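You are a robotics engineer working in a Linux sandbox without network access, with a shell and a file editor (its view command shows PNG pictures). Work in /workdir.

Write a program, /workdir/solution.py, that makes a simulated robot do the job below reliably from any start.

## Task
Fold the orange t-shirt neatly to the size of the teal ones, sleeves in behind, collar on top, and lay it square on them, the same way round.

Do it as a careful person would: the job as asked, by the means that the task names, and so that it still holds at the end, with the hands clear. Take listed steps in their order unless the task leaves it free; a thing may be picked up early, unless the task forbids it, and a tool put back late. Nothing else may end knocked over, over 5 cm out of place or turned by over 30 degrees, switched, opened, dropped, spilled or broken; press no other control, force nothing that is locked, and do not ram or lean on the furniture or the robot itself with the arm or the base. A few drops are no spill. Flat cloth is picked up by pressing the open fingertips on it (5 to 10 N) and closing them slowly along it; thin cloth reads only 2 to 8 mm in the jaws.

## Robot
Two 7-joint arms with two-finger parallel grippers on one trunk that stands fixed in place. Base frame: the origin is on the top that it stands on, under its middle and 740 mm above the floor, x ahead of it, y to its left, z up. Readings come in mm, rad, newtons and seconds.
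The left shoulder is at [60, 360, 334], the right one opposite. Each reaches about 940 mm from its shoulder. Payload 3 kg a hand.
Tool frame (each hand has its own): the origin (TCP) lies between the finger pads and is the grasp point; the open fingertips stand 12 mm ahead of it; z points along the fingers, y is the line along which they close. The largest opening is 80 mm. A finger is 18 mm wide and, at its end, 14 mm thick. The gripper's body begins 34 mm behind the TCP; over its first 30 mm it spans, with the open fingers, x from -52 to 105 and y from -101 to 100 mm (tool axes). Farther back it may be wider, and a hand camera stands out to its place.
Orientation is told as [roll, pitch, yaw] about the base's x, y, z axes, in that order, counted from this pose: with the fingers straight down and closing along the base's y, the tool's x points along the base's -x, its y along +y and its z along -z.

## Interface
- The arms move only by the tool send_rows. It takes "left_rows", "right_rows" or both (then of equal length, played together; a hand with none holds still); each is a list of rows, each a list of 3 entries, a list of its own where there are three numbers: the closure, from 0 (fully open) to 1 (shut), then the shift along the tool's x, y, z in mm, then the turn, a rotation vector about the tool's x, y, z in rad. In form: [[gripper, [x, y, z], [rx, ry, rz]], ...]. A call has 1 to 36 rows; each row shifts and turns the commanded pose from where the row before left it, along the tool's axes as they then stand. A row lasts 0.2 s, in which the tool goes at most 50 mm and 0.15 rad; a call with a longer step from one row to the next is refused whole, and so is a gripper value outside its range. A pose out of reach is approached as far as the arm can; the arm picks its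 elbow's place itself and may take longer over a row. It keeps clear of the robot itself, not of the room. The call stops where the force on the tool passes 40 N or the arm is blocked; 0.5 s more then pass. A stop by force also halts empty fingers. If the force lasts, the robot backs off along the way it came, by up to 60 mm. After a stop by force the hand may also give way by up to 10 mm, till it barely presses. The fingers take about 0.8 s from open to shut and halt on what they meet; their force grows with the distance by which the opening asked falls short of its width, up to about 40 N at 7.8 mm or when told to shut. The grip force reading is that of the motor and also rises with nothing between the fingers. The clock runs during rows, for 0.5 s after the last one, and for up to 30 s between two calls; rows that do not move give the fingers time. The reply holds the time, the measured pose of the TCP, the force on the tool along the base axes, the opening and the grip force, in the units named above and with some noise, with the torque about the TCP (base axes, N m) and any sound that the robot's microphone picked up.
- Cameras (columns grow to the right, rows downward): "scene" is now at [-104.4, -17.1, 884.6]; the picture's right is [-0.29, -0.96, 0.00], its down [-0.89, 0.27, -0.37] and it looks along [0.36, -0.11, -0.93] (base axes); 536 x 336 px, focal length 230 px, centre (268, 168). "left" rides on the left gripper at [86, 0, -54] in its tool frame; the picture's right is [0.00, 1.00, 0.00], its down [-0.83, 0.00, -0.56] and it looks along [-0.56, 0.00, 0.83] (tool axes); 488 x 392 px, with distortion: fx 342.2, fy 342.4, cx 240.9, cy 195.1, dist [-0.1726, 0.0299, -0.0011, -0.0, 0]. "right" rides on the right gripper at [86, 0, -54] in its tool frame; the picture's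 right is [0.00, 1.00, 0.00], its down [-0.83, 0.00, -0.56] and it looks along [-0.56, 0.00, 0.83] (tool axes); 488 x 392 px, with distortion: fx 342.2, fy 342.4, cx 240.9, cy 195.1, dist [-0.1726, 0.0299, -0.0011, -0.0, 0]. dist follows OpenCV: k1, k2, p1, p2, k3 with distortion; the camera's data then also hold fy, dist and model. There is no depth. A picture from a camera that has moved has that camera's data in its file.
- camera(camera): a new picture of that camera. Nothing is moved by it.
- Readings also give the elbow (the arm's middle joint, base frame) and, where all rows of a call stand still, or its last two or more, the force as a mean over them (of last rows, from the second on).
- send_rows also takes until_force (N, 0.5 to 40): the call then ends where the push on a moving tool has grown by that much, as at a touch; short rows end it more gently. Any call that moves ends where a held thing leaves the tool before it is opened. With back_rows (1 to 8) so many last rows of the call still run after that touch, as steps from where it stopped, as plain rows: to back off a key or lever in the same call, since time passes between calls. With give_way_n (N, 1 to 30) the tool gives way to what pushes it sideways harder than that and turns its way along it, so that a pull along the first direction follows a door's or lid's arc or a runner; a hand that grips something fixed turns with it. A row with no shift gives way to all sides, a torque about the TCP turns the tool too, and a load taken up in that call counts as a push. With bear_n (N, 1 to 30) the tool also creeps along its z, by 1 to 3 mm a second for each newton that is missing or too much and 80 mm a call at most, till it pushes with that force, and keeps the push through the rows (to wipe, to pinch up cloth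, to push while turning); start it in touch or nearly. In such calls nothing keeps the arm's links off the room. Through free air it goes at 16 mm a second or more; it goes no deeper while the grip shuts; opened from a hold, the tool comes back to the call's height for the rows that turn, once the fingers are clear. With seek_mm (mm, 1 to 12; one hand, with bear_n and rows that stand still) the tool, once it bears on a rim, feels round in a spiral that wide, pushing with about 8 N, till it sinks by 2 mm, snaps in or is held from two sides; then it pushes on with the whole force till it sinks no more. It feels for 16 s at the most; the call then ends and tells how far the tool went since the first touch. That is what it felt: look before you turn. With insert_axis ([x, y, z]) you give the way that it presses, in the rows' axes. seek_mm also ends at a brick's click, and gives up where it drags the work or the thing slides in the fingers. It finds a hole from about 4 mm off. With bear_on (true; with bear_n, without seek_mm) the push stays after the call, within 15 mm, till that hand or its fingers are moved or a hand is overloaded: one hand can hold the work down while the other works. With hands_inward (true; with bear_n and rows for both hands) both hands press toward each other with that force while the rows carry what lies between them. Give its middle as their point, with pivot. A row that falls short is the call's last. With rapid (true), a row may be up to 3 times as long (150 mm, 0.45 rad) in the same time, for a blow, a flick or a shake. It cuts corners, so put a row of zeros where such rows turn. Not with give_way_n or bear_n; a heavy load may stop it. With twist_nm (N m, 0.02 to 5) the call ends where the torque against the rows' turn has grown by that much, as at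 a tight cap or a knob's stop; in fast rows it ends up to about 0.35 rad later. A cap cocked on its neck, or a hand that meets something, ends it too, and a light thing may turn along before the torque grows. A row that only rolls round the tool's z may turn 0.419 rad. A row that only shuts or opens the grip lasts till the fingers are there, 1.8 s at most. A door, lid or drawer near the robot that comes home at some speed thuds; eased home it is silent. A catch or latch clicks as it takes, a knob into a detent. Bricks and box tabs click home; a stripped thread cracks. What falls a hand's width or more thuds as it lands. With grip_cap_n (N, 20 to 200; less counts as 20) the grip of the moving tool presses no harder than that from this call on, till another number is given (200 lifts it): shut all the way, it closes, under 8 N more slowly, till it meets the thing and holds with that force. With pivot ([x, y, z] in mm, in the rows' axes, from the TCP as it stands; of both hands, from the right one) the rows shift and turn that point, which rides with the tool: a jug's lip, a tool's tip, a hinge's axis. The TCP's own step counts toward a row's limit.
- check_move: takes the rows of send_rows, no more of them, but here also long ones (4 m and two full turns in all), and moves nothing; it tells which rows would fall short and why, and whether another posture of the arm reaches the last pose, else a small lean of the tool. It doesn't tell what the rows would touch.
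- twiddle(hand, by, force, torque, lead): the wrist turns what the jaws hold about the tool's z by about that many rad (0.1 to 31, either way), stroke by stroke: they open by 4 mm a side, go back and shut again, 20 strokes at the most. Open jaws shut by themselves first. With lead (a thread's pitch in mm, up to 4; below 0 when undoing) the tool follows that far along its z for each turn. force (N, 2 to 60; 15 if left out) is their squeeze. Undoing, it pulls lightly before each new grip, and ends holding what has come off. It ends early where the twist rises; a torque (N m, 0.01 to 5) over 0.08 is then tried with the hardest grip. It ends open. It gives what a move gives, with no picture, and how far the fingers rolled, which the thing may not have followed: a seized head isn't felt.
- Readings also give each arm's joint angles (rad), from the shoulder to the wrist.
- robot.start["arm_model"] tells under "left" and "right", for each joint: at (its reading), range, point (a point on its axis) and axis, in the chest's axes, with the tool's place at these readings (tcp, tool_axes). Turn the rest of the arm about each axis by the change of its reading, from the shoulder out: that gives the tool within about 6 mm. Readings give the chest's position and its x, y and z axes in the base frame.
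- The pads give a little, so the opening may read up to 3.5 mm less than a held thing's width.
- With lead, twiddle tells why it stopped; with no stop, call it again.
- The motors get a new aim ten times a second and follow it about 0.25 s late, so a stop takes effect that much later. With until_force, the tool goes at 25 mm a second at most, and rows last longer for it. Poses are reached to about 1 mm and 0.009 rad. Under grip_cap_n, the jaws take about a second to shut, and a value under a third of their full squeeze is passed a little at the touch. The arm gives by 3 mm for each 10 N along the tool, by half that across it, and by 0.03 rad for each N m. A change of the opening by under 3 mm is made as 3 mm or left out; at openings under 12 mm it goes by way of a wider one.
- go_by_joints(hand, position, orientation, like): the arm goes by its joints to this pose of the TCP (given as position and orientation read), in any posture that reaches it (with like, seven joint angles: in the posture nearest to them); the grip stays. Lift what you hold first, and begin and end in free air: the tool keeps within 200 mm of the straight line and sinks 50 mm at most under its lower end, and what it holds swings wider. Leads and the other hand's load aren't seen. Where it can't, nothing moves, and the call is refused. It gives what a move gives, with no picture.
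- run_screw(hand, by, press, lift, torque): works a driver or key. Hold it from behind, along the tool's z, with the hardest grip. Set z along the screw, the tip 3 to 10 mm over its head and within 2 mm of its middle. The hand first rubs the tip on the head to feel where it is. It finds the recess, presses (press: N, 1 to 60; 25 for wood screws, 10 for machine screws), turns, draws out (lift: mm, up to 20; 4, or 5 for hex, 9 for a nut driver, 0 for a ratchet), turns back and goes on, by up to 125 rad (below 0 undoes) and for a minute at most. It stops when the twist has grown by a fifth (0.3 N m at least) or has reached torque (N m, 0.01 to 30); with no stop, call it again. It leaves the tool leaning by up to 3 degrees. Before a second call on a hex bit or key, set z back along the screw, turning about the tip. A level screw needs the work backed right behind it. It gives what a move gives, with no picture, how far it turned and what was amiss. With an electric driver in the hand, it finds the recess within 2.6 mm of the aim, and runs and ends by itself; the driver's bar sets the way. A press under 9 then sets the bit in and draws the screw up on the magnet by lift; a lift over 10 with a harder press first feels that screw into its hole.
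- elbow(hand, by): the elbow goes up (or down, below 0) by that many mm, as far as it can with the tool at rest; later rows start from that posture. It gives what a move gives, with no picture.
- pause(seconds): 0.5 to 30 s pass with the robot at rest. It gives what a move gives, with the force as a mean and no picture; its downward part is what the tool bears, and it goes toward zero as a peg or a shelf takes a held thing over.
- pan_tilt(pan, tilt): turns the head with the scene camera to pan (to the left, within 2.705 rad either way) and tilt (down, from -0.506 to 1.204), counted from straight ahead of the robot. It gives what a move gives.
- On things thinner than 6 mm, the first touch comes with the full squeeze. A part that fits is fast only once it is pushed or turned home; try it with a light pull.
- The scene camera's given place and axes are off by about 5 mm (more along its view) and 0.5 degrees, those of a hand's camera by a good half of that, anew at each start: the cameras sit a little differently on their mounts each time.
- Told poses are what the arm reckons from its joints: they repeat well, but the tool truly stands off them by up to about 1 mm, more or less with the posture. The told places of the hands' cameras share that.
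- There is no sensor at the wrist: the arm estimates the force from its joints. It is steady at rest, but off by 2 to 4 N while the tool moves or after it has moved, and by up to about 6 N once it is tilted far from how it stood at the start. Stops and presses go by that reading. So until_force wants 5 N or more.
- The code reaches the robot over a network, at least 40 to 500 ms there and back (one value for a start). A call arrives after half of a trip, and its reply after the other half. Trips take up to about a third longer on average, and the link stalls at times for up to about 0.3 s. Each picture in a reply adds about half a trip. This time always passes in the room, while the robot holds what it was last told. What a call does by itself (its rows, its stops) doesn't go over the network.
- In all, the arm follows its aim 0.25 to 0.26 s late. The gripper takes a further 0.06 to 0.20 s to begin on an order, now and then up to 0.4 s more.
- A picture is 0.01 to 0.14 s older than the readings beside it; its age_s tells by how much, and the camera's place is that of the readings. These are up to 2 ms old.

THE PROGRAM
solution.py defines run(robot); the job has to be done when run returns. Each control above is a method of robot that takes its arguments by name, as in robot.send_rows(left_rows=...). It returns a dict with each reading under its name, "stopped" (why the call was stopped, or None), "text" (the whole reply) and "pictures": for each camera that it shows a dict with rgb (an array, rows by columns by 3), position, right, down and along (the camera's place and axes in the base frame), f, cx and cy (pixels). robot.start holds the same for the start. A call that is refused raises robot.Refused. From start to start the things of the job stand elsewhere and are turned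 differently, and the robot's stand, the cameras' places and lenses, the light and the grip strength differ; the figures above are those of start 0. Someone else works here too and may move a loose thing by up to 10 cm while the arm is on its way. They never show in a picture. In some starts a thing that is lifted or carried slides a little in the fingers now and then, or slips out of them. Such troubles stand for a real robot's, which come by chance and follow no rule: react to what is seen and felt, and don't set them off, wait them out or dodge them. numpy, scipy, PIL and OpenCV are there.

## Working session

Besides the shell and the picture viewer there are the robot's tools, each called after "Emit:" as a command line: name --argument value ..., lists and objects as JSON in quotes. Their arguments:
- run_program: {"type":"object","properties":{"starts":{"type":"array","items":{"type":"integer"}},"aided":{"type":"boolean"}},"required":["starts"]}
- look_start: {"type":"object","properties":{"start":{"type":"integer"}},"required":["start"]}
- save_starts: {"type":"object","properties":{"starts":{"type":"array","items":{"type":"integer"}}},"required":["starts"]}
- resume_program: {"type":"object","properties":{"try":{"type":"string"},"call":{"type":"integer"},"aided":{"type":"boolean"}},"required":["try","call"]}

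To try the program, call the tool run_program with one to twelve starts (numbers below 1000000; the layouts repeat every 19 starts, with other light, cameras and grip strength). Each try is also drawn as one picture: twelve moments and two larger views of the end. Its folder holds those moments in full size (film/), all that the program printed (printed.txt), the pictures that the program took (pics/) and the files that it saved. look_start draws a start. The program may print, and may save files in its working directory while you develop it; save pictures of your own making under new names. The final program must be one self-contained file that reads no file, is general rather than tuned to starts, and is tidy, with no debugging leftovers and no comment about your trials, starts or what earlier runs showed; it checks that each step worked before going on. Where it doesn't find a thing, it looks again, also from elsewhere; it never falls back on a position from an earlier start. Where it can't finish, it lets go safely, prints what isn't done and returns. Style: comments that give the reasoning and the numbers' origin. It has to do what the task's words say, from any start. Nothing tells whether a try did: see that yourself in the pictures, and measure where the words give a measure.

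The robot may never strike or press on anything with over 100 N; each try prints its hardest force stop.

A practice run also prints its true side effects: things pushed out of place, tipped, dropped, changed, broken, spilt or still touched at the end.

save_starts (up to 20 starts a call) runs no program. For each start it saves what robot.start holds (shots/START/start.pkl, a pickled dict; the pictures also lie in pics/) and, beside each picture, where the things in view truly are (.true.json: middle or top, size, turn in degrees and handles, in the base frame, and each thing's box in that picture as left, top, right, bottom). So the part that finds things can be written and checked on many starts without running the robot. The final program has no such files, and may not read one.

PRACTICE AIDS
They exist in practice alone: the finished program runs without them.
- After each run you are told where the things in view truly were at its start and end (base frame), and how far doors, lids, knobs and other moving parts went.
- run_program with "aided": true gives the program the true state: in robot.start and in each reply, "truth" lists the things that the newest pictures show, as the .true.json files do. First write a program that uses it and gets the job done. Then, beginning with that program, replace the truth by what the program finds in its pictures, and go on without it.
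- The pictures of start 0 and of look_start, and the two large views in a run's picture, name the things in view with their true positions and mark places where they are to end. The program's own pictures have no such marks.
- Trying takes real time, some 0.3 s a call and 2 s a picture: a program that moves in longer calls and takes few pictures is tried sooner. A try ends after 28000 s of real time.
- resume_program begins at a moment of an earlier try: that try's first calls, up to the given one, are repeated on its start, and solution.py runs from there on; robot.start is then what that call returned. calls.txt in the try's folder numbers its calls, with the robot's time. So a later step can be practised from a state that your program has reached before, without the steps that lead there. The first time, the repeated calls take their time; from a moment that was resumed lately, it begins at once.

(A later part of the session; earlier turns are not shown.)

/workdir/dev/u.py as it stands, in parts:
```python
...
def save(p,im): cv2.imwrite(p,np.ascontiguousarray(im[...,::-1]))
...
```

```bash
cd /workdir/runs; for s in 114 115 116 117 119 120 124 131; do echo "#### $s"; grep -E "^(edge |collar|crease|strip|lower|side|edges|==|TROUBLE|ATTEMPT|wedge|hang|hem|laid|tuck|over|push)" 069_start$s/log.txt | cut -c1-200; tail -n 2 069_start$s/log.txt | cut -c1-120; done
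```

```text
#### 114
edge 490.0 True -100.0 [293.5586137  262.87859664]
== aside
wedge None None
hang 198 24 [200.  17.] 94936.0
hem [-17. 320.] 20 0.013
hang 202 54 [199. -12.] 94836.0
hang 195 26 [175. -10.] 105548.0
hem [-32. 315.] 6 0.1
hem [-34. 315.] 7 0.087
laid True None
hem [-34. 315.] 7 0.087
wedge None None
hang 191 24 [394. -87.] 39416.0
hem [ 83. 261.] 6 0.007
hang 110 10 [ 134. -226.] 100160.0
hem [101. 333.] 63 0.021
hang 204 -20 [180.  39.] 110904.0
hem [-34. 312.] 73 0.012
TROUBLE late
send t=343.3 r=3474 l [371  22   1] F5 g2.7 u90 q[ 0.8  0.5  0.   2.5 -0.   0.2 -1.7] 
TROUBLE late
#### 115
edge 494.0 True -100.0 [287.98869629 466.59924679]
== aside
wedge [ 292.55555556 -207.94444444] None
hang 204 54 [ 180. -237.] 90552.0
hem [ 12. 309.] 4 0.107
hem [ 12. 309.] 4 0.107
laid True None
hem [ 12. 309.] 4 0.107
wedge None None
hang 195 16 [ 344. -138.] 41076.0
hang 124 2 [ 236. -248.] 52764.0
hang 174 32 [ 197. -126.] 60864.0
hang 168 -12 [ 164. -190.] 79980.0
hang 198 18 [ 340. -102.] 36876.0
hang 113 2 [ 216. -160.] 52428.0
laid False None
wedge None None
TROUBLE late
send t=373.1 r=3823 l [ 361 -190    3] F4 g4.2 u100 q[ 1.   0.7  0.   1.9 -0.1  0.5 -0.7] 
TROUBLE late
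#### 116
edge 494.0 True -100.0 [296.01414962 425.56895162]
== aside
wedge None None
hang 132 2 [ 280. -171.] 50396.0
hang 135 54 [ 282. -217.] 37584.0
hang 151 -6 [ 362. -234.] 32460.0
hang 141 -10 [  53. -192.] 100520.0
hang 239 18 [ 194. -154.] 74996.0
hang 197 28 [ 136. -233.] 98544.0
hem [-86. 295.] 11 0.081
hem [-85. 292.] 11 0.082
laid True None
hem [-85. 292.] 11 0.082
wedge None None
hang 203 50 [336. -19.] 46448.0
TROUBLE late
send t=352.7 r=3911 l [361 -72   3] F4 g4.0 u90 q[ 0.9  0.6  0.   2.3 -0.   0.3 -2.1] 
TROUBLE late
#### 117
edge 494.0 True -100.0 [285.90901028 492.15464802]
== aside
wedge [ 340.48309179 -174.08695652] [-0.98777385  0.15589362]
hem [  1. 310.] 3 0.112
laid True [ 186.47368421 -108.10526316]
hem [  1. 310.] 3 0.112
hem [ -1. 310.] 3 0.113
== flat 134.3
collar [ 433.63636364 -106.18145185] 1.1102230246251565e-16 1.0198575280928217 (array([ 295.41361257, -102.12565445]), array([-0.99750356, -0.07061615]))
TROUBLE the shirt does not lie on its front 
== aside
wedge None None
hang 210 38 [ 218. -234.] 76920.0
hang 207 46 [ 159. -232.] 103808.0
hem [-14. 311.] 8 0.11
hem [-13. 310.] 7 0.112
laid True None
hem [-13. 310.] 7 0.112
wedge [ 278.24615385 -107.35384615] None
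TROUBLE late
send t=339.4 r=3144 l [ 388 -164    2] F6 g3.7 u106 q[ 1.   0.7  0.   1.9 -0.   0.5 -1. ] 
TROUBLE late
#### 119
edge 498.0 True -100.0 [337.63188207 326.41080594]
== aside
wedge None None
hang 207 40 [178. -21.] 100076.0
hang 201 32 [154. -25.] 103000.0
hem [ 14. 307.] 6 0.108
hem [ 11. 310.] 6 0.106
laid True None
hem [ 11. 310.] 6 0.106
wedge None None
hang 194 36 [256.  70.] 71044.0
hang 203 4 [ 198. -212.] 100484.0
hem [-49. 317.] 38 0.031
hang 203 16 [ 166. -184.] 105744.0
hem [  1. 308.] 4 0.093
hem [  3. 309.] 5 0.097
laid True None
hem [  3. 309.] 5 0.097
wedge None None
hang 207 12 [ 298. -187.] 65940.0
TROUBLE late
send t=353.9 r=3653 r [ 441 -139    2] F8 g3.7 u102 q[ 0.6  0.4 -0.   2.5  0.1  0.2 -2.5] 
TROUBLE late
#### 120
edge 439.0 True -54.5 [288.39626223 408.20028865]
== aside
wedge None None
hang 208 30 [182. -31.] 103916.0
hang 183 38 [164.  52.] 96284.0
hem [-44. 307.] 6 0.108
hem [-45. 307.] 6 0.114
laid True None
hem [-45. 307.] 6 0.114
wedge None None
hang 195 26 [ 270. -166.] 77628.0
hem [-81. 313.] 60 0.026
hang 176 36 [ 184. -175.] 101860.0
hem [-24. 335.] 53 0.007
hang 202 44 [ 176. -181.] 65532.0
TROUBLE stopped in row 5 (left hand): the force on the tool passed its limit at 43 N (the readings are from after the stop); the commanded pose is now the measured one 
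send t=287.0 r=3271 r [ 299 -219   58] F-1 g43.9 u-8 q[-0.   0.   0.5  2.9 -0.1  0.5 -1. ] 
send t=288.9 r=3274 r [ 300 -220  150] F-1 g43.9 u-134 q[ 0.1 -0.4  0.5  2.9  0.2  0.9 -1.2] 
#### 124
edge 444.0 True -57.0 [275.09358451 490.11567736]
== aside
wedge None None
TROUBLE no corner of the shirt is within reach 
== aside
wedge None None
hang 212 24 [ 194. -160.] 93112.0
hem [-86. 294.] 31 0.022
hang 205 52 [134.  15.] 101516.0
hem [-90. 297.] 13 0.106
hem [-86. 290.] 12 0.108
laid True None
hem [-86. 290.] 12 0.108
wedge None None
hang 205 4 [280.  10.] 77780.0
hang 159 -16 [ 101. -162.] 132616.0
hem [-12. 308.] 74 0.015
hang 226 -12 [226.  75.] 85416.0
hem [ 18. 328.] 52 0.022
TROUBLE late
send t=335.4 r=3436 l [324  28   3] F6 g2.3 u88 q[ 0.7  0.4  0.1  2.6 -0.4  0.1 -1.4] 
TROUBLE late
#### 131
edge 439.0 True -54.5 [242.76422403 573.27000475]
== aside
wedge None None
hang 206 42 [346.  56.] 49164.0
hem [ 16. 318.] 9 0.011
hang 159 -8 [100. -32.] 122140.0
hang 207 6 [164.  52.] 104832.0
hem [-18. 307.] 6 0.113
hem [-18. 305.] 5 0.108
laid True [ 208.14507772 -145.22279793]
hem [-18. 305.] 5 0.108
hem [-19. 307.] 6 0.108
hem [-13. 301.] 13 0.106
== flat 246.6
collar [381.68444444 -98.88444523] -0.07982998571223716 1.4871406763171466 (array([248.14423077, -84.42307692]), None)
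TROUBLE the shirt does not lie on its front 
send t=256.6 r=2806 r [369 -55 440] F-1 g44.4 u-29 q[ 0.7 -0.1 -0.1  1.8  0.3  1.9  0.6] 
send t=257.5 r=2807 r [379 -95 441] F-3 g44.4 u-40 q[ 0.7 -0.1 -0.1  1.9  0.3  1.9  0.6] 
```

```bash
cd /workdir/runs; for s in 121 123 128 129; do tail -n 3 069_start$s/log.txt | cut -c1-160; grep -E "^(send|jump)" 069_start$s/log.txt | tail -n1 | cut -c1-40; done; nproc; cat /workdir/dev/wv.py; cat /workdir/dev/tv.py
```

```text
send t=142.1 r=2282 l [261 -26  -1] F1 g1.9 u63 q[ 1.   0.4  0.1  2.6 -0.2  0.2  0.9] 
send t=146.5 r=2323 l [365 152 304] F-1 g1.7 u-168 q[ 0.3 -0.6  0.2  2.7  0.2  1.  -1.1] r [ 361 -178  311] F-1 g2.3 u-130 q[ 0.9 -0.7 -0.4  2.7 -0.2  1.1 -0.9]
TROUBLE stopped in row 19 (right hand): the force on the tool passed its limit at 47 N (the readings are from after the stop); the commanded pose is now the mea
send t=146.5 r=2323 l [365 152 304] F-1 
jump t=379.6 r=2910 l [424 251 400] F-2 g80.1 u-58 q[ 0.3 -0.2 -0.1  2.   0.1  1.9  0.2] 
pile [324.14, 250.41, -0.08] goal [318.57, 249.56, -0.03] 236.0 186.0
== home
jump t=379.6 r=2910 l [424 251 400] F-2 
jump t=420.4 r=2993 l [ 92 699 400] F2 g80.0 u-22 q[-1.4 -0.3 -0.   2.1 -0.   1.9  0. ] 
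pile [66.34, 581.3, -0.33] goal [84.48, 592.63, -0.32] 229.0 186.0
== home
jump t=420.4 r=2993 l [ 92 699 400] F2 g
jump t=240.3 r=2178 l [439 357 400] F-2 g80.0 u-57 q[-0.  -0.2  0.   2.   0.   1.9  0. ] 
pile [329.3, 354.2, -3.03] goal [340.0, 179.99, -0.03] 227.0 177.0
TROUBLE there is no way to slide the pile 
jump t=240.3 r=2178 l [439 357 400] F-2 
2
import sys,glob,re
from u import *
# wv.py run cols box z start:from:to[:cam] : all hand pictures from on high in a range
run=sys.argv[1]; cols=int(sys.argv[2]); box=tuple(map(float,sys.argv[3].split(','))); z=float(sys.argv[4]); ims=[]
for spec in sys.argv[5:]:
    s,a,b,*cam=spec.split(':')
    for p in sorted(glob.glob(f'/workdir/runs/{run}_start{s}/pics/*.png')):
        n=int(p.split('/')[-1][:3])
        if not int(a)<=n<=int(b) or 'scene' in p or (cam and cam[0] not in p.split('/')[-1]): continue
        c=loadpic(p)
        if c['position'][2]<300: continue
        res=(box[3]-box[2])/(1900//cols)
        im=top(c,*box,res,z); r,g,b_=[np.log(im[...,i]+4.) for i in range(3)]
        if ((r-g>.42)&(r-b_>.8)).sum()*res*res<8000: continue
        im=np.ascontiguousarray(grid(im,*box,res,100)); cv2.putText(im,s+'/'+p.split('/')[-1][:5],(3,16),0,.5,(0,0,255),1); ims.append(im)
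save('/tmp/m0.png',tile(ims,cols))
import sys,glob
from u import *
# top views: tv.py run cols x0,x1,y0,y1 z start:n:n:... 
run=sys.argv[1]; cols=int(sys.argv[2]); box=tuple(map(float,sys.argv[3].split(','))); z=float(sys.argv[4]); ims=[]
for spec in sys.argv[5:]:
    s,*nn=spec.split(':')
    for n in nn:
        for p in glob.glob(f'/workdir/runs/{run}_start{s}/pics/{int(n):03d}_*.png'):
            c=loadpic(p); res=(box[3]-box[2])/(1900//cols)
            im=np.ascontiguousarray(grid(top(c,*box,res,z),*box,res,50)); cv2.putText(im,s+'/'+p.split('/')[-1][:5],(3,16),0,.5,(0,0,255),1); ims.append(im)
save('/tmp/m0.png',tile(ims,cols))
```

```bash
cd /workdir/runs; sed -n '/== sleeves/,$p' 069_start129/log.txt | cut -c1-220; ls 069_start129/pics | tail -n 8; head -n 5 069_start129/calls.txt; cat 069_start129/printed.txt | head
```

```text
== sleeves
jump t=171.1 r=2081 r [ 440 -480  320] F0 g64.1 u-143 q[-0.3 -0.5 -0.   2.5 -0.   1.1 -0.8] 
jump t=173.2 r=2084 l [233 652 400] F1 g64.1 u-52 q[-1.  -0.3  0.   2.1  0.   1.9 -0. ] 
pile [165.5, 538.85, -0.13] goal [340.0, 179.99, -0.03] 217.0 179.0
route 1335 [('l', 2, 0.45, 0, 45, [120.88, 544.67, -0.13]), ('l', 0, 0.3, 0.35, 230, [350.39, 526.3, -0.03]), ('l', 3, 0.45, 0, 346, [340.0, 179.99, -0.03])]
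jump t=175.9 r=2087 l [303 521 125] F-0 g64.1 u-46 q[-0.7 -0.1  0.2  2.8 -0.3  0.9 -0.4] 
send t=177.8 r=2089 l [303 521   6] F-0 g80.0 u62 q[-0.7  0.3  0.1  2.7 -0.6  0.6 -0.1] 
send t=179.2 r=2091 l [226 531   6] F-0 g80.0 u43 q[-0.7  0.2 -0.   2.9 -0.8  0.5 -0.1] 
send t=180.9 r=2094 l [263 534 125] F0 g80.0 u-66 q[-0.7 -0.2  0.1  2.9 -0.3  0.9 -0.4] 
jump t=183.4 r=2097 l [166 683 401] F-0 g80.0 u-34 q[-1.3 -0.3  0.   2.1  0.   1.9 -0. ] 
pile [113.0, 543.77, -0.09] goal [340.0, 179.99, -0.03] 217.0 180.0
route 1098 [('l', 0, 0.3, 0.35, 238, [350.5, 529.95, -0.03]), ('l', 3, 0.45, 0, 350, [340.0, 179.99, -0.03])]
jump t=185.9 r=2100 l [-52 578 125] F2 g80.0 u21 q[-2.  -0.2 -0.1  2.9  0.1  0.9  1. ] 
send t=187.8 r=2102 l [-39 557  10] F3 g0.0 u-35 q[-2.   0.2 -0.1  2.9  0.2  0.5  0.9] 
send t=194.6 r=2114 l [110 542   9] F1 g0.0 u-25 q[-1.8  0.2  0.4  3.   0.8  0.4  0.9] 
send t=196.5 r=2117 l [ 75 621 126] F1 g44.4 u-10 q[-1.6 -0.2 -0.1  2.9  0.3  0.9  1.3] 
jump t=199.0 r=2120 l [306 610 400] F1 g44.4 u-61 q[-0.8 -0.2  0.   2.1  0.   1.9 -0. ] 
pile [235.0, 537.7, -0.01] goal [340.0, 179.99, -0.03] 216.0 178.0
route 982 [('l', 0, 0.45, 0.35, 111, [346.39, 537.05, -0.01]), ('l', 3, 0.45, 0, 357, [340.0, 179.99, -0.03])]
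jump t=203.1 r=2126 l [ 58 618 124] F2 g44.4 u-4 q[-1.7 -0.2 -0.1  2.9  0.4  0.9 -2. ] 
send t=205.2 r=2128 l [ 82 538  11] F2 g0.0 u-9 q[-1.6  0.2 -0.1  3.   1.   0.6 -2.5] 
send t=211.6 r=2141 l [225 537  10] F1 g0.0 u6 q[-1.3  0.2  0.3  2.9  1.5  0.5 -2.4] 
send t=213.5 r=2143 l [200 627 124] F1 g43.8 u-17 q[-1.4 -0.2  0.1  2.9  0.8  0.8 -1.9] 
jump t=216.9 r=2147 l [436 592 400] F0 g43.8 u3 q[-0.6  0.   0.   1.8  0.   1.9  0. ] 
pile [347.18, 534.66, 0.02] goal [340.0, 179.99, -0.03] 215.0 178.0
route 555 [('l', 3, 0.45, 0, 355, [352.69, 180.18, 0.02])]
jump t=219.5 r=2152 l [344 664 124] F1 g43.8 u13 q[-1.1  0.2  0.2  2.4  0.3  1.   0.4] 
send t=221.4 r=2154 l [345 664   6] F0 g80.0 u55 q[-1.1  0.5  0.2  2.4  0.3  0.7  0.4] 
send t=224.9 r=2160 l [348 454   6] F1 g80.0 u44 q[-1.   0.3  0.6  2.8  0.7  0.4  0.4] 
send t=226.6 r=2162 l [347 479 125] F1 g80.0 u-38 q[-1.  -0.2  0.5  2.8  0.6  0.8  0.5] 
jump t=229.2 r=2164 l [455 357 400] F-0 g80.0 u-40 q[-0.  -0.1  0.   1.9  0.   1.9  0. ] 
pile [365.19, 359.99, 0.09] goal [340.0, 179.99, -0.03] 216.0 178.0
route 610 [('l', 2, 0.45, 0, 31, [334.58, 357.19, 0.09]), ('l', 3, 0.45, 0, 177, [340.0, 179.99, -0.03])]
jump t=231.5 r=2168 l [503 373 125] F0 g80.0 u73 q[-0.   0.3 -0.   2.2  0.   1.1  0. ] 
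send t=233.4 r=2169 l [502 373  10] F-0 g80.0 u150 q[-0.   0.5 -0.   2.2  0.   0.9  0. ] 
send t=236.6 r=2174 l [440 367  10] F0 g80.0 u120 q[-0.   0.4  0.   2.4  0.   0.7  0. ] 
send t=238.3 r=2176 l [465 369 125] F0 g80.0 u44 q[-0.   0.2 -0.   2.4  0.   1.   0. ] 
jump t=240.3 r=2178 l [439 357 400] F-2 g80.0 u-57 q[-0.  -0.2  0.   2.   0.   1.9  0. ] 
pile [329.3, 354.2, -3.03] goal [340.0, 179.99, -0.03] 227.0 177.0
TROUBLE there is no way to slide the pile 
143_left.json
143_left.png
151_left.json
151_left.png
158_left.json
158_left.png
159_scene.json
159_scene.png
1 1.3 s pan_tilt
2 3.3 s send_rows
3 6.3 s go_by_joints
4 8.6 s go_by_joints
5 8.8 s camera
```

View /workdir/runs/069_start129/film.png

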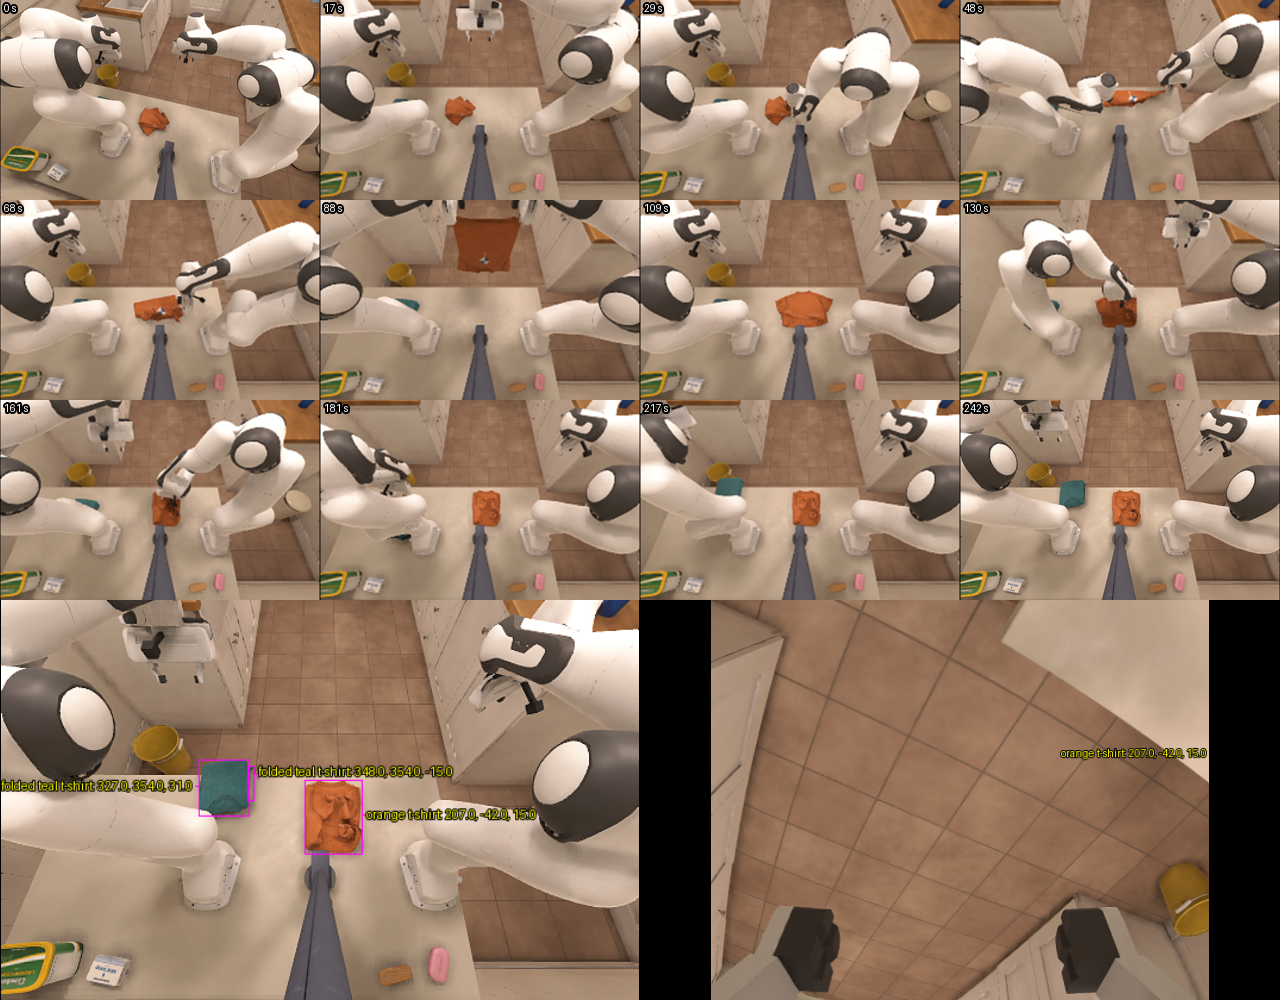

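```bash
cd /workdir/runs; ls 069_start129/pics | grep png | tail -n 9; ls 069_start129/film; python - <<'E'
from PIL import Image
import glob
fs=sorted(glob.glob('/workdir/runs/069_start129/pics/*.png'))[-6:]
ims=[Image.open(f).convert('RGB').resize((610,490)) for f in fs]
o=Image.new('RGB',(1830,980))
for i,m in enumerate(ims): o.paste(m,((i%3)*610,(i//3)*490))
o.save('/tmp/m0.png')
E
```

```text
108_left.png
114_right.png
118_left.png
126_left.png
134_left.png
143_left.png
151_left.png
158_left.png
159_scene.png
00_0s.png
01_17s.png
02_29s.png
03_48s.png
04_68s.png
05_88s.png
06_109s.png
07_130s.png
08_161s.png
09_181s.png
10_217s.png
11_242s.png
```

View /tmp/m0.png

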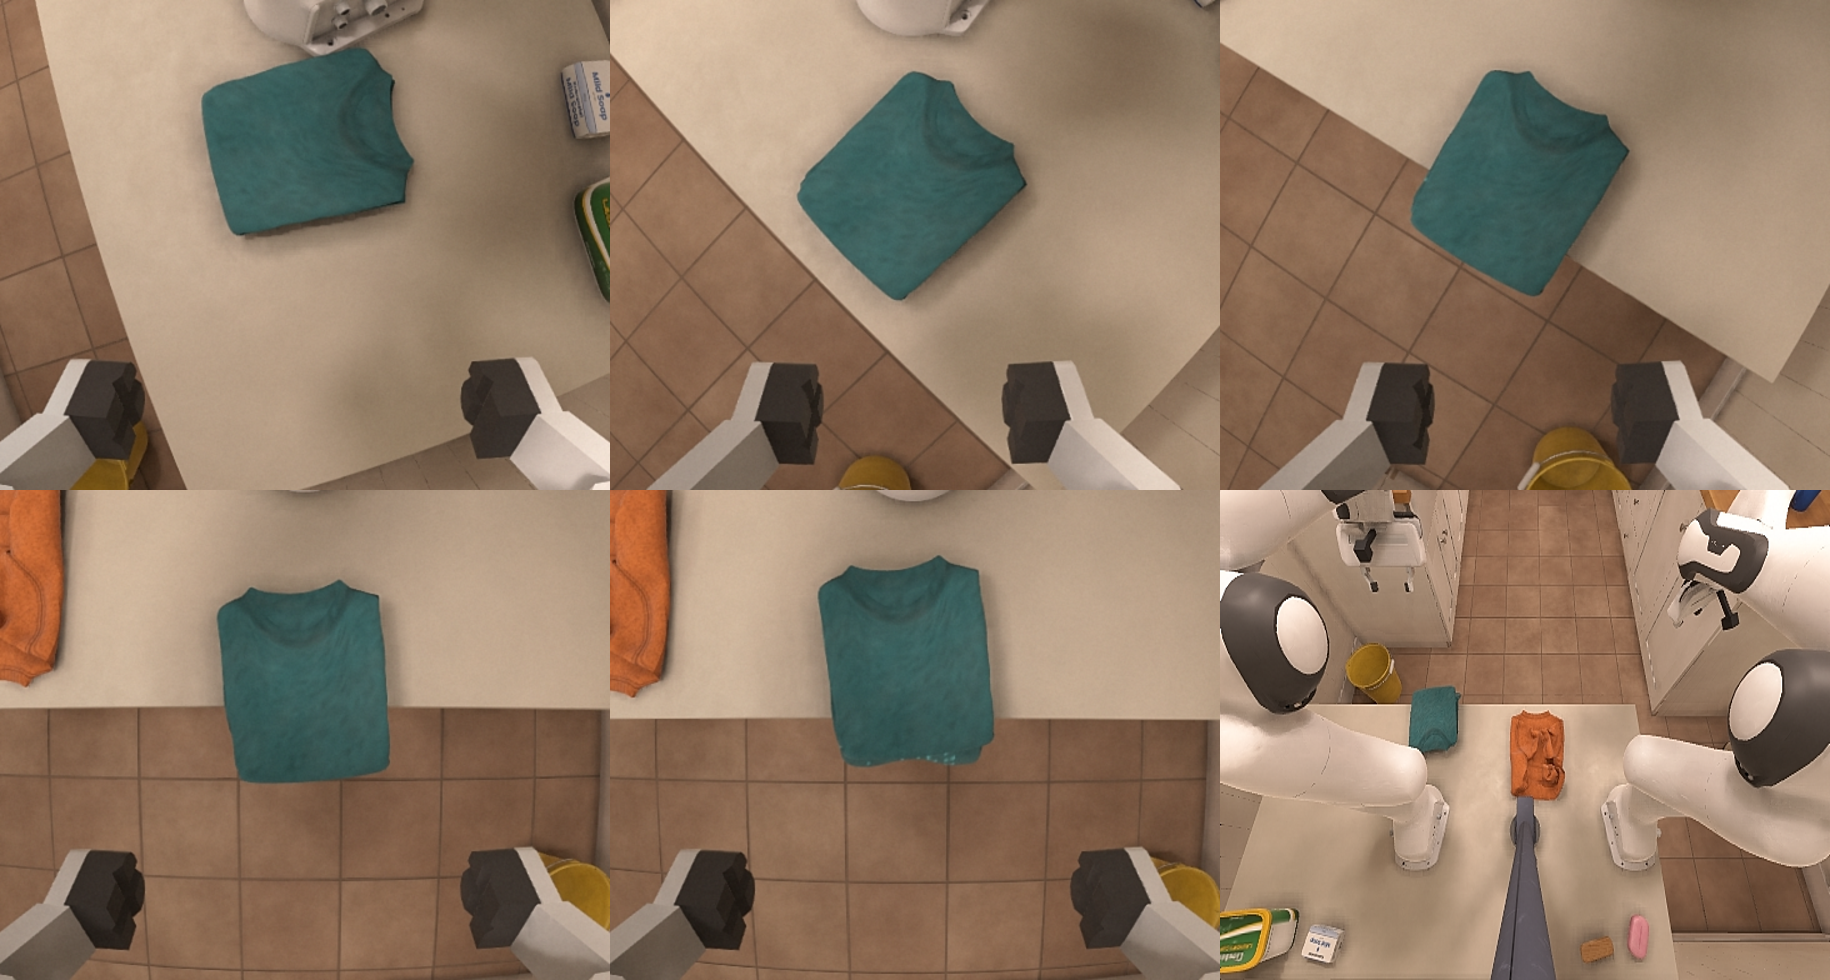

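```bash
cd /workdir/runs; sed -n '/== sleeves/,/== beside/p;/ATTEMPT/,$p' 069_start128/log.txt | cut -c1-200 | grep -v "^jump"; echo; echo 110; sed -n '/== sleeves/,/== beside/p;/ATTEMPT/,$p' 068_start110/log.txt | cut -c1-180 | grep -v "^jump" | head -n 70
```

```text
== sleeves
pile [81.27, 584.88, -0.32] goal [339.0, 187.72, -0.03] 215.0 177.0
route 1304 [('l', 0, 0.45, 0.35, 250, [318.41, 505.73, -0.32]), ('l', 3, 0.45, 0, 130, [315.54, 376.1, 0.28]), ('l', 3, 0.45, 0, 190, [339.0, 187.72, -0.03])]
send t=175.3 r=2072 l [-64 633  11] F3 g0.0 u-52 q[-2.   0.3 -0.1  2.6  0.2  0.8  0.7] 
send t=182.8 r=2086 l [ 97 580  12] F6 g0.0 u-28 q[-1.8  0.2  0.2  2.9  0.5  0.6  0.8] 
send t=184.4 r=2088 l [ 72 601 125] F3 g43.7 u6 q[-1.8 -0.2  0.1  2.9  0.3  1.   0.9] 
pile [216.34, 531.65, -0.39] goal [339.0, 187.72, -0.03] 215.0 176.0
route 1378 [('l', 2, 0.45, 0, 90, [128.89, 552.95, -0.09]), ('l', 0, 0.3, 0.35, 221, [349.57, 539.82, -0.03]), ('l', 3, 0.45, 0, 352, [339.0, 187.72, -0.03])]
send t=191.8 r=2097 l [352 499  10] F-1 g79.7 u75 q[-0.6  0.3  0.2  2.6 -0.7  0.6 -0.1] 
send t=194.0 r=2100 l [278 544   8] F-2 g79.7 u56 q[-0.7  0.3  0.   2.8 -0.8  0.5 -0.1] stopped in row 8 (left hand): the force on the tool passed its limit at 40 N (the readings
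send t=195.9 r=2103 l [304 542 126] F-1 g79.7 u-44 q[-0.6 -0.1  0.2  2.8 -0.4  0.9 -0.4] 
pile [161.04, 548.26, -0.27] goal [339.0, 187.72, -0.03] 215.0 177.0
route 1343 [('l', 2, 0.45, 0, 45, [116.88, 556.95, -0.12]), ('l', 0, 0.3, 0.35, 233, [349.56, 539.55, -0.03]), ('l', 3, 0.45, 0, 352, [339.0, 187.72, -0.03])]
send t=203.0 r=2112 l [299 532   6] F-1 g79.7 u57 q[-0.8  0.3  0.2  2.7 -0.8  0.6 -0.1] 
send t=204.6 r=2115 l [255 550   8] F-2 g79.7 u44 q[-0.8  0.3  0.1  2.8 -0.9  0.5 -0.1] stopped in row 5 (left hand): the force on the tool passed its limit at 40 N (the readings
send t=206.5 r=2118 l [280 547 125] F-2 g79.7 u-52 q[-0.8 -0.2  0.2  2.8 -0.4  0.8 -0.5] 
pile [138.5, 555.09, -0.24] goal [339.0, 187.72, -0.03] 215.0 177.0
route 1258 [('l', 0, 0.45, 0.35, 160, [293.85, 516.8, -0.24]), ('l', 3, 0.45, 0, 87, [298.95, 429.46, 0.36]), ('l', 3, 0.45, 0, 245, [339.0, 187.72, -0.03])]
send t=213.3 r=2126 l [-10 592  11] F2 g0.0 u-34 q[-1.9  0.3 -0.1  2.8  0.3  0.7  0.7] 
send t=218.5 r=2136 l [ 98 565  11] F4 g0.0 u-23 q[-1.8  0.2  0.2  2.9  0.7  0.5  0.8] 
send t=220.2 r=2139 l [ 67 604 125] F3 g43.7 u3 q[-1.8 -0.2  0.1  2.9  0.4  1.   1. ] 
pile [220.81, 529.98, -0.25] goal [339.0, 187.72, -0.03] 215.0 176.0
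route 1309 [('l', 0, 0.45, 0.35, 90, [308.03, 507.77, -0.25]), ('l', 3, 0.45, 0, 188, [317.55, 320.36, 0.35]), ('l', 3, 0.45, 0, 134, [339.0, 187.72, -0.03])]
send t=227.5 r=2149 l [ 72 567  11] F2 g0.0 u-9 q[-1.6  0.2 -0.1  2.9  0.6  0.6  0.7] 
send t=233.0 r=2159 l [191 537  11] F2 g0.0 u5 q[-1.3  0.2  0.2  2.9  1.1  0.5  0.8] 
send t=234.9 r=2162 l [174 608 126] F2 g44.3 u-19 q[-1.4 -0.2  0.   2.9  0.6  0.9  1.2] 
pile [312.69, 500.96, -0.26] goal [339.0, 187.72, -0.03] 214.0 176.0
route 955 [('l', 3, 0.45, 0, 188, [319.58, 313.38, 0.34]), ('l', 3, 0.45, 0, 127, [339.0, 187.72, -0.03])]
send t=241.8 r=2170 l [351 624   6] F1 g79.7 u64 q[-1.   0.4  0.2  2.4  0.2  0.7  0.3] 
send t=245.7 r=2177 l [291 406   6] F4 g79.7 u31 q[-1.1  0.3  0.8  2.9  1.6  0.2 -0. ] 
send t=247.7 r=2179 l [352 488 125] F2 g79.7 u-34 q[-1.2 -0.2  0.7  2.8  0.9  0.8  0.6] 
pile [321.12, 316.45, 0.41] goal [339.0, 187.72, -0.03] 213.0 176.0
route 435 [('l', 3, 0.45, 0, 130, [345.41, 188.94, -0.03])]
send t=255.8 r=2189 l [287 442   6] F3 g79.7 u65 q[ 0.   0.2 -0.4  2.9  1.6  0.5  0. ] 
send t=258.9 r=2195 l [367 285   6] F2 g79.7 u76 q[ 0.3  0.3 -0.1  2.7  1.5  0.5  0.2] 
send t=260.6 r=2197 l [394 314 125] F1 g79.7 u-62 q[ 0.2 -0.2 -0.2  2.9  0.8  0.6  0.9] 
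pile [345.75, 191.42, 0.04] goal [339.0, 187.72, -0.03] 213.0 175.0
head error [ 2.76485655 16.54965169] 38552.0
== beside
ATTEMPT [] 340.9
pile [345.75, 191.42, 0.04] goal [84.48, 592.63, -0.32] 213.0 175.0
route 1090 [('l', 1, 0.45, 0, 366, [331.93, 557.2, 0.04]), ('l', 2, 0.45, 0, 250, [84.48, 592.63, -0.32])]
send t=345.4 r=2714 l [351  58   6] F-2 g80.0 u68 q[ 1.   0.5 -0.1  2.3 -0.3  0.7 -0.3] 
send t=349.2 r=2764 l [342 286   7] F-3 g80.0 u49 q[ 0.9  0.3 -0.5  2.8 -0.8  0.4 -0.3] 
send t=350.9 r=2768 l [342 261 125] F-3 g80.0 u-50 q[ 0.9 -0.2 -0.4  2.9 -0.6  0.8 -0.5] 
pile [343.16, 394.94, 0.03] goal [84.48, 592.63, -0.32] 231.0 184.0
route 880 [('l', 1, 0.45, 0, 160, [338.96, 554.71, 0.03]), ('l', 2, 0.45, 0, 257, [84.48, 592.63, -0.32])]
send t=358.1 r=2777 l [347 261   5] F-2 g80.0 u82 q[ 0.2  0.3  0.2  2.7 -1.   0.6 -0.2] 
send t=361.6 r=2820 l [341 453   6] F-2 g80.0 u75 q[-0.1  0.3 -0.2  2.8 -1.6  0.4 -0.2] 
send t=363.5 r=2823 l [396 423 125] F-3 g80.0 u-59 q[-0.  -0.2 -0.1  2.9 -0.9  0.6 -0.8] 
pile [335.21, 560.25, 0.01] goal [84.48, 592.63, -0.32] 230.0 185.0
route 468 [('l', 2, 0.45, 0, 253, [83.7, 584.66, -0.2])]
send t=370.6 r=2832 l [473 556  11] F-0 g80.0 u150 q[-0.2  0.5 -0.1  2.2 -0.1  0.8 -0.3] 
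send t=375.4 r=2871 l [383 551  15] F-1 g80.0 u107 q[-0.3  0.4 -0.2  2.5 -0.2  0.7 -0.3] stopped in row 7 (left hand): the force on the tool changed by as much as was asked; the c
send t=377.1 r=2875 l [407 546 125] F-2 g80.0 u29 q[-0.2  0.1 -0.2  2.4 -0.2  1.  -0.3] 
pile [262.22, 558.41, -0.01] goal [84.48, 592.63, -0.32] 229.0 185.0
route 425 [('l', 2, 0.45, 0, 181, [83.18, 583.35, -0.26])]
send t=388.1 r=2888 l [400 547  10] F-1 g80.0 u118 q[-0.2  0.4 -0.2  2.4 -0.2  0.7 -0.3] 
send t=390.8 r=2908 l [363 547  13] F-0 g80.0 u100 q[-0.2  0.4 -0.2  2.5 -0.2  0.6 -0.3] stopped in row 4 (left hand): the force on the tool changed by as much as was asked; the c
send t=392.5 r=2911 l [386 540 125] F-2 g80.0 u13 q[-0.2  0.1 -0.2  2.5 -0.2  1.  -0.3] 
pile [240.16, 557.83, -0.01] goal [84.48, 592.63, -0.32] 228.0 185.0
route 433 [('l', 2, 0.45, 0, 159, [83.09, 584.4, -0.32])]
send t=402.1 r=2923 l [378 544  10] F-2 g80.0 u105 q[-0.3  0.4 -0.1  2.5 -0.2  0.7 -0.3] 
send t=405.0 r=2954 l [237 535   6] F-1 g80.0 u65 q[-0.3  0.2 -0.4  2.9 -0.7  0.4 -0.2] stopped in row 12 (left hand): the force on the tool passed its limit at 40 N (the reading
send t=406.7 r=2958 l [274 533 125] F-1 g80.0 u-78 q[-0.2 -0.2 -0.3  2.9 -0.5  0.9 -0.4] 
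pile [121.46, 569.2, -0.2] goal [84.48, 592.63, -0.32] 229.0 186.0
route 400 [('l', 2, 0.45, 0, 42, [81.08, 581.34, -0.38])]
send t=414.0 r=2967 l [251 514   6] F-1 g80.0 u44 q[-0.8  0.2  0.1  2.9 -0.8  0.5 -0. ] 
send t=415.9 r=2985 l [169 515   6] F-2 g80.0 u31 q[-0.8  0.2 -0.1  3.  -1.4  0.4  0.1] 
send t=417.9 r=2990 l [276 548 126] F-2 g80.0 u-63 q[-0.6 -0.2  0.1  2.9 -0.5  0.8 -0.5] 
pile [66.34, 581.3, -0.33] goal [84.48, 592.63, -0.32] 229.0 186.0
== home

110
== sleeves
pile [169.65, 538.73, -0.13] goal [335.0, 201.1, -0.03] 213.0 176.0
route 1311 [('l', 2, 0.45, 0, 45, [125.0, 544.39, -0.13]), ('l', 0, 0.3, 0.35, 220, [344.79, 527.2, -0.03]), ('l', 3, 0.45, 0, 326, [335.0, 201.1, -0.03])]
send t=192.4 r=1315 l [307 521   6] F-1 g79.9 u63 q[-0.7  0.3  0.2  2.7 -0.6  0.6 -0.1] 
send t=194.0 r=1318 l [230 531   6] F-1 g79.9 u44 q[-0.7  0.2  0.   2.9 -0.8  0.5 -0.1] 
send t=195.8 r=1321 l [264 533 125] F-1 g79.9 u-65 q[-0.7 -0.2  0.1  2.9 -0.3  0.9 -0.4] 
pile [120.59, 543.82, -0.09] goal [335.0, 201.1, -0.03] 213.0 177.0
route 1070 [('l', 0, 0.3, 0.35, 225, [344.86, 529.81, -0.03]), ('l', 3, 0.45, 0, 329, [335.0, 201.1, -0.03])]
send t=203.4 r=1333 l [-32 559   9] F-1 g0.0 u-33 q[-1.9  0.2 -0.1  2.9  0.2  0.5  0.9] 
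send t=210.0 r=1346 l [113 542   9] F-2 g0.0 u-24 q[-1.8  0.2  0.4  3.   0.8  0.4  0.9] 
send t=212.1 r=1348 l [ 77 622 125] F-2 g44.2 u-4 q[-1.6 -0.2  0.   2.9  0.3  0.9  1.2] 
pile [242.13, 534.4, -0.01] goal [335.0, 201.1, -0.03] 213.0 175.0
route 957 [('l', 0, 0.45, 0.35, 100, [342.1, 533.12, -0.01]), ('l', 3, 0.45, 0, 332, [335.0, 201.1, -0.03])]
send t=221.5 r=1361 l [ 89 536  11] F-1 g0.0 u-7 q[-1.5  0.2 -0.1  3.   1.   0.6 -2.5] 
send t=227.6 r=1372 l [221 535  11] F-2 g0.0 u7 q[-1.3  0.2  0.3  2.9  1.4  0.5 -2.4] 
send t=230.3 r=1376 l [198 628 126] F-2 g44.2 u-18 q[-1.4 -0.2  0.1  2.9  0.8  0.8 -1.9] 
pile [348.17, 531.29, 0.01] goal [335.0, 201.1, -0.03] 213.0 175.0
route 530 [('l', 3, 0.45, 0, 330, [345.38, 201.01, -0.03])]
send t=239.7 r=1387 l [347 661   6] F-1 g79.9 u61 q[-1.1  0.5  0.2  2.4  0.3  0.7  0.4] 
send t=243.4 r=1394 l [350 463   6] F-0 g79.9 u49 q[-1.   0.3  0.5  2.8  0.7  0.4  0.4] 
send t=245.2 r=1396 l [350 488 125] F-2 g79.9 u-36 q[-1.  -0.1  0.4  2.8  0.6  0.8  0.5] 
pile [348.36, 362.92, 0.04] goal [335.0, 201.1, -0.03] 212.0 175.0
route 363 [('l', 3, 0.45, 0, 162, [345.56, 200.92, -0.07])]
send t=253.7 r=1405 l [348 492   6] F-1 g79.9 u84 q[-0.3  0.3 -0.2  2.7  1.   0.6  0.2] 
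send t=257.4 r=1413 l [357 297   6] F-0 g79.9 u77 q[-0.   0.3  0.2  2.8  1.4  0.4  0.2] 
send t=259.2 r=1415 l [388 327 125] F-1 g79.9 u-64 q[-0.1 -0.2  0.   2.9  0.8  0.7  0.8] 
pile [365.02, 195.03, -0.0] goal [335.0, 201.1, -0.03] 212.0 176.0
route 231 [('l', 2, 0.45, 0, 30, [335.03, 194.87, 0.02])]
send t=266.9 r=1427 l [504 198   6] F-0 g79.9 u161 q[0.2 0.6 0.1 2.1 0.1 0.9 0.2] 
send t=268.5 r=1429 l [441 201   6] F-1 g79.9 u132 q[0.2 0.5 0.1 2.3 0.1 0.8 0.2] 
send t=270.4 r=1432 l [466 201 125] F-1 g79.9 u62 q[0.2 0.2 0.1 2.3 0.1 1.1 0.2] 
pile [332.71, 192.63, 0.05] goal [335.0, 201.1, -0.03] 220.0 174.0
head error [1.34025435 8.60387996] 35768.0
== beside
ATTEMPT 0 362.6 []
pile [332.71, 192.63, 0.05] goal [169.65, 558.73, -0.13] 220.0 174.0
route 950 [('l', 1, 0.45, 0, 373, [287.69, 562.86, 0.2]), ('l', 2, 0.45, 0, 118, [169.65, 558.73, -0.13])]
send t=367.8 r=2089 l [342  59   6] F-2 g79.9 u63 q[ 1.   0.5 -0.1  2.4 -0.3  0.7 -0.3] 
send t=371.8 r=2128 l [331 291   6] F-1 g79.9 u47 q[ 0.9  0.3 -0.5  2.8 -0.7  0.4 -0.3] 
send t=373.6 r=2132 l [334 266 125] F-2 g79.9 u-52 q[ 0.9 -0.2 -0.4  2.9 -0.6  0.9 -0.4] 
pile [340.88, 389.39, 0.15] goal [169.65, 558.73, -0.13] 228.0 190.0
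route 737 [('l', 1, 0.45, 0, 173, [314.93, 560.5, 0.15]), ('l', 2, 0.45, 0, 145, [169.65, 558.73, -0.13])]
send t=381.5 r=2141 l [361 256   6] F-2 g79.9 u88 q[ 0.2  0.3  0.2  2.7 -0.9  0.6 -0.2] 
send t=385.1 r=2174 l [330 460   6] F-2 g79.9 u73 q[-0.1  0.3 -0.2  2.8 -1.6  0.4 -0.2] 
send t=387.1 r=2179 l [385 431 125] F-0 g79.9 u-63 q[ 0.  -0.2 -0.1  2.9 -0.8  0.7 -0.8] 
pile [342.94, 557.13, 0.17] goal [169.65, 558.73, -0.13] 225.0 191.0
route 380 [('l', 2, 0.45, 0, 173, [169.79, 552.97, -0.13])]
send t=394.7 r=2188 l [481 570   6] F-0 g79.9 u154 q[-0.4  0.6 -0.1  2.1 -0.1  0.9 -0.2] 
send t=396.9 r=2199 l [411 549  17] F1 g79.9 u110 q[-0.3  0.4 -0.1  2.4 -0.2  0.7 -0.2] stopped in row 8 (left hand): the force on the tool passed its limit at 40 N (the readings
send t=398.8 r=2204 l [435 547 125] F-1 g79.9 u42 q[-0.3  0.2 -0.1  2.4 -0.2  1.  -0.2] 
pile [325.29, 551.65, 0.07] goal [169.65, 558.73, -0.13] 261.0 191.0
route 357 [('l', 2, 0.45, 0, 156, [169.66, 551.28, -0.07])]
send t=409.5 r=2216 l [463 556   6] F-1 g79.9 u143 q[-0.3  0.5 -0.1  2.2 -0.2  0.8 -0.2] 
send t=411.6 r=2231 l [406 550  22] F-1 g79.9 u101 q[-0.3  0.4 -0.1  2.4 -0.2  0.7 -0.2] stopped in row 7 (left hand): the force on the tool passed its limit at 52 N (the readings
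send t=413.4 r=2241 l [433 548 122] F-1 g79.9 u41 q[-0.3  0.2 -0.1  2.4 -0.2  1.  -0.3] 
pile [310.24, 549.14, 0.06] goal [169.65, 558.73, -0.13] 258.0 192.0
route 342 [('l', 2, 0.45, 0, 141, [169.61, 549.77, -0.07])]
send t=420.9 r=2254 l [449 551   6] F1 g79.9 u136 q[-0.3  0.5 -0.1  2.3 -0.2  0.8 -0.2] 
send t=422.8 r=2268 l [398 547  24] F6 g79.9 u96 q[-0.4  0.4 -0.1  2.5 -0.2  0.7 -0.2] stopped in row 6 (left hand): the force on the tool passed its limit at 55 N (the readings
send t=424.6 r=2279 l [431 545 121] F-1 g79.9 u37 q[-0.3  0.2 -0.1  2.4 -0.2  0.9 -0.3] 
pile [294.11, 548.33, 0.07] goal [169.65, 558.73, -0.13] 259.0 192.0
route 330 [('l', 2, 0.45, 0, 125, [169.45, 551.81, -0.13])]
send t=431.8 r=2289 l [436 548   8] F2 g79.9 u128 q[-0.4  0.5 -0.1  2.3 -0.2  0.8 -0.2] 
send t=433.4 r=2302 l [412 546  20] F-1 g79.9 u105 q[-0.3  0.4 -0.1  2.4 -0.2  0.7 -0.2] stopped in row 4 (left hand): the force on the tool passed its limit at 45 N (the readings
send t=435.2 r=2309 l [436 544 124] F-1 g79.9 u40 q[-0.3  0.2 -0.1  2.4 -0.2  1.  -0.2] 
pile [283.66, 549.35, 0.06] goal [169.65, 558.73, -0.13] 259.0 192.0
route 317 [('l', 2, 0.45, 0, 114, [169.6, 549.97, -0.07])]
send t=442.4 r=2320 l [427 550   9] F7 g79.9 u128 q[-0.3  0.5 -0.1  2.3 -0.1  0.8 -0.2] 
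send t=443.7 r=2328 l [418 550  15] F1 g79.9 u120 q[-0.3  0.4 -0.2  2.4 -0.2  0.7 -0.2] stopped in row 3 (left hand): the force on the tool passed its limit at 40 N (the readings
send t=445.5 r=2332 l [443 549 126] F-1 g79.9 u50 q[-0.2  0.2 -0.1  2.3 -0.2  1.  -0.2] 
```

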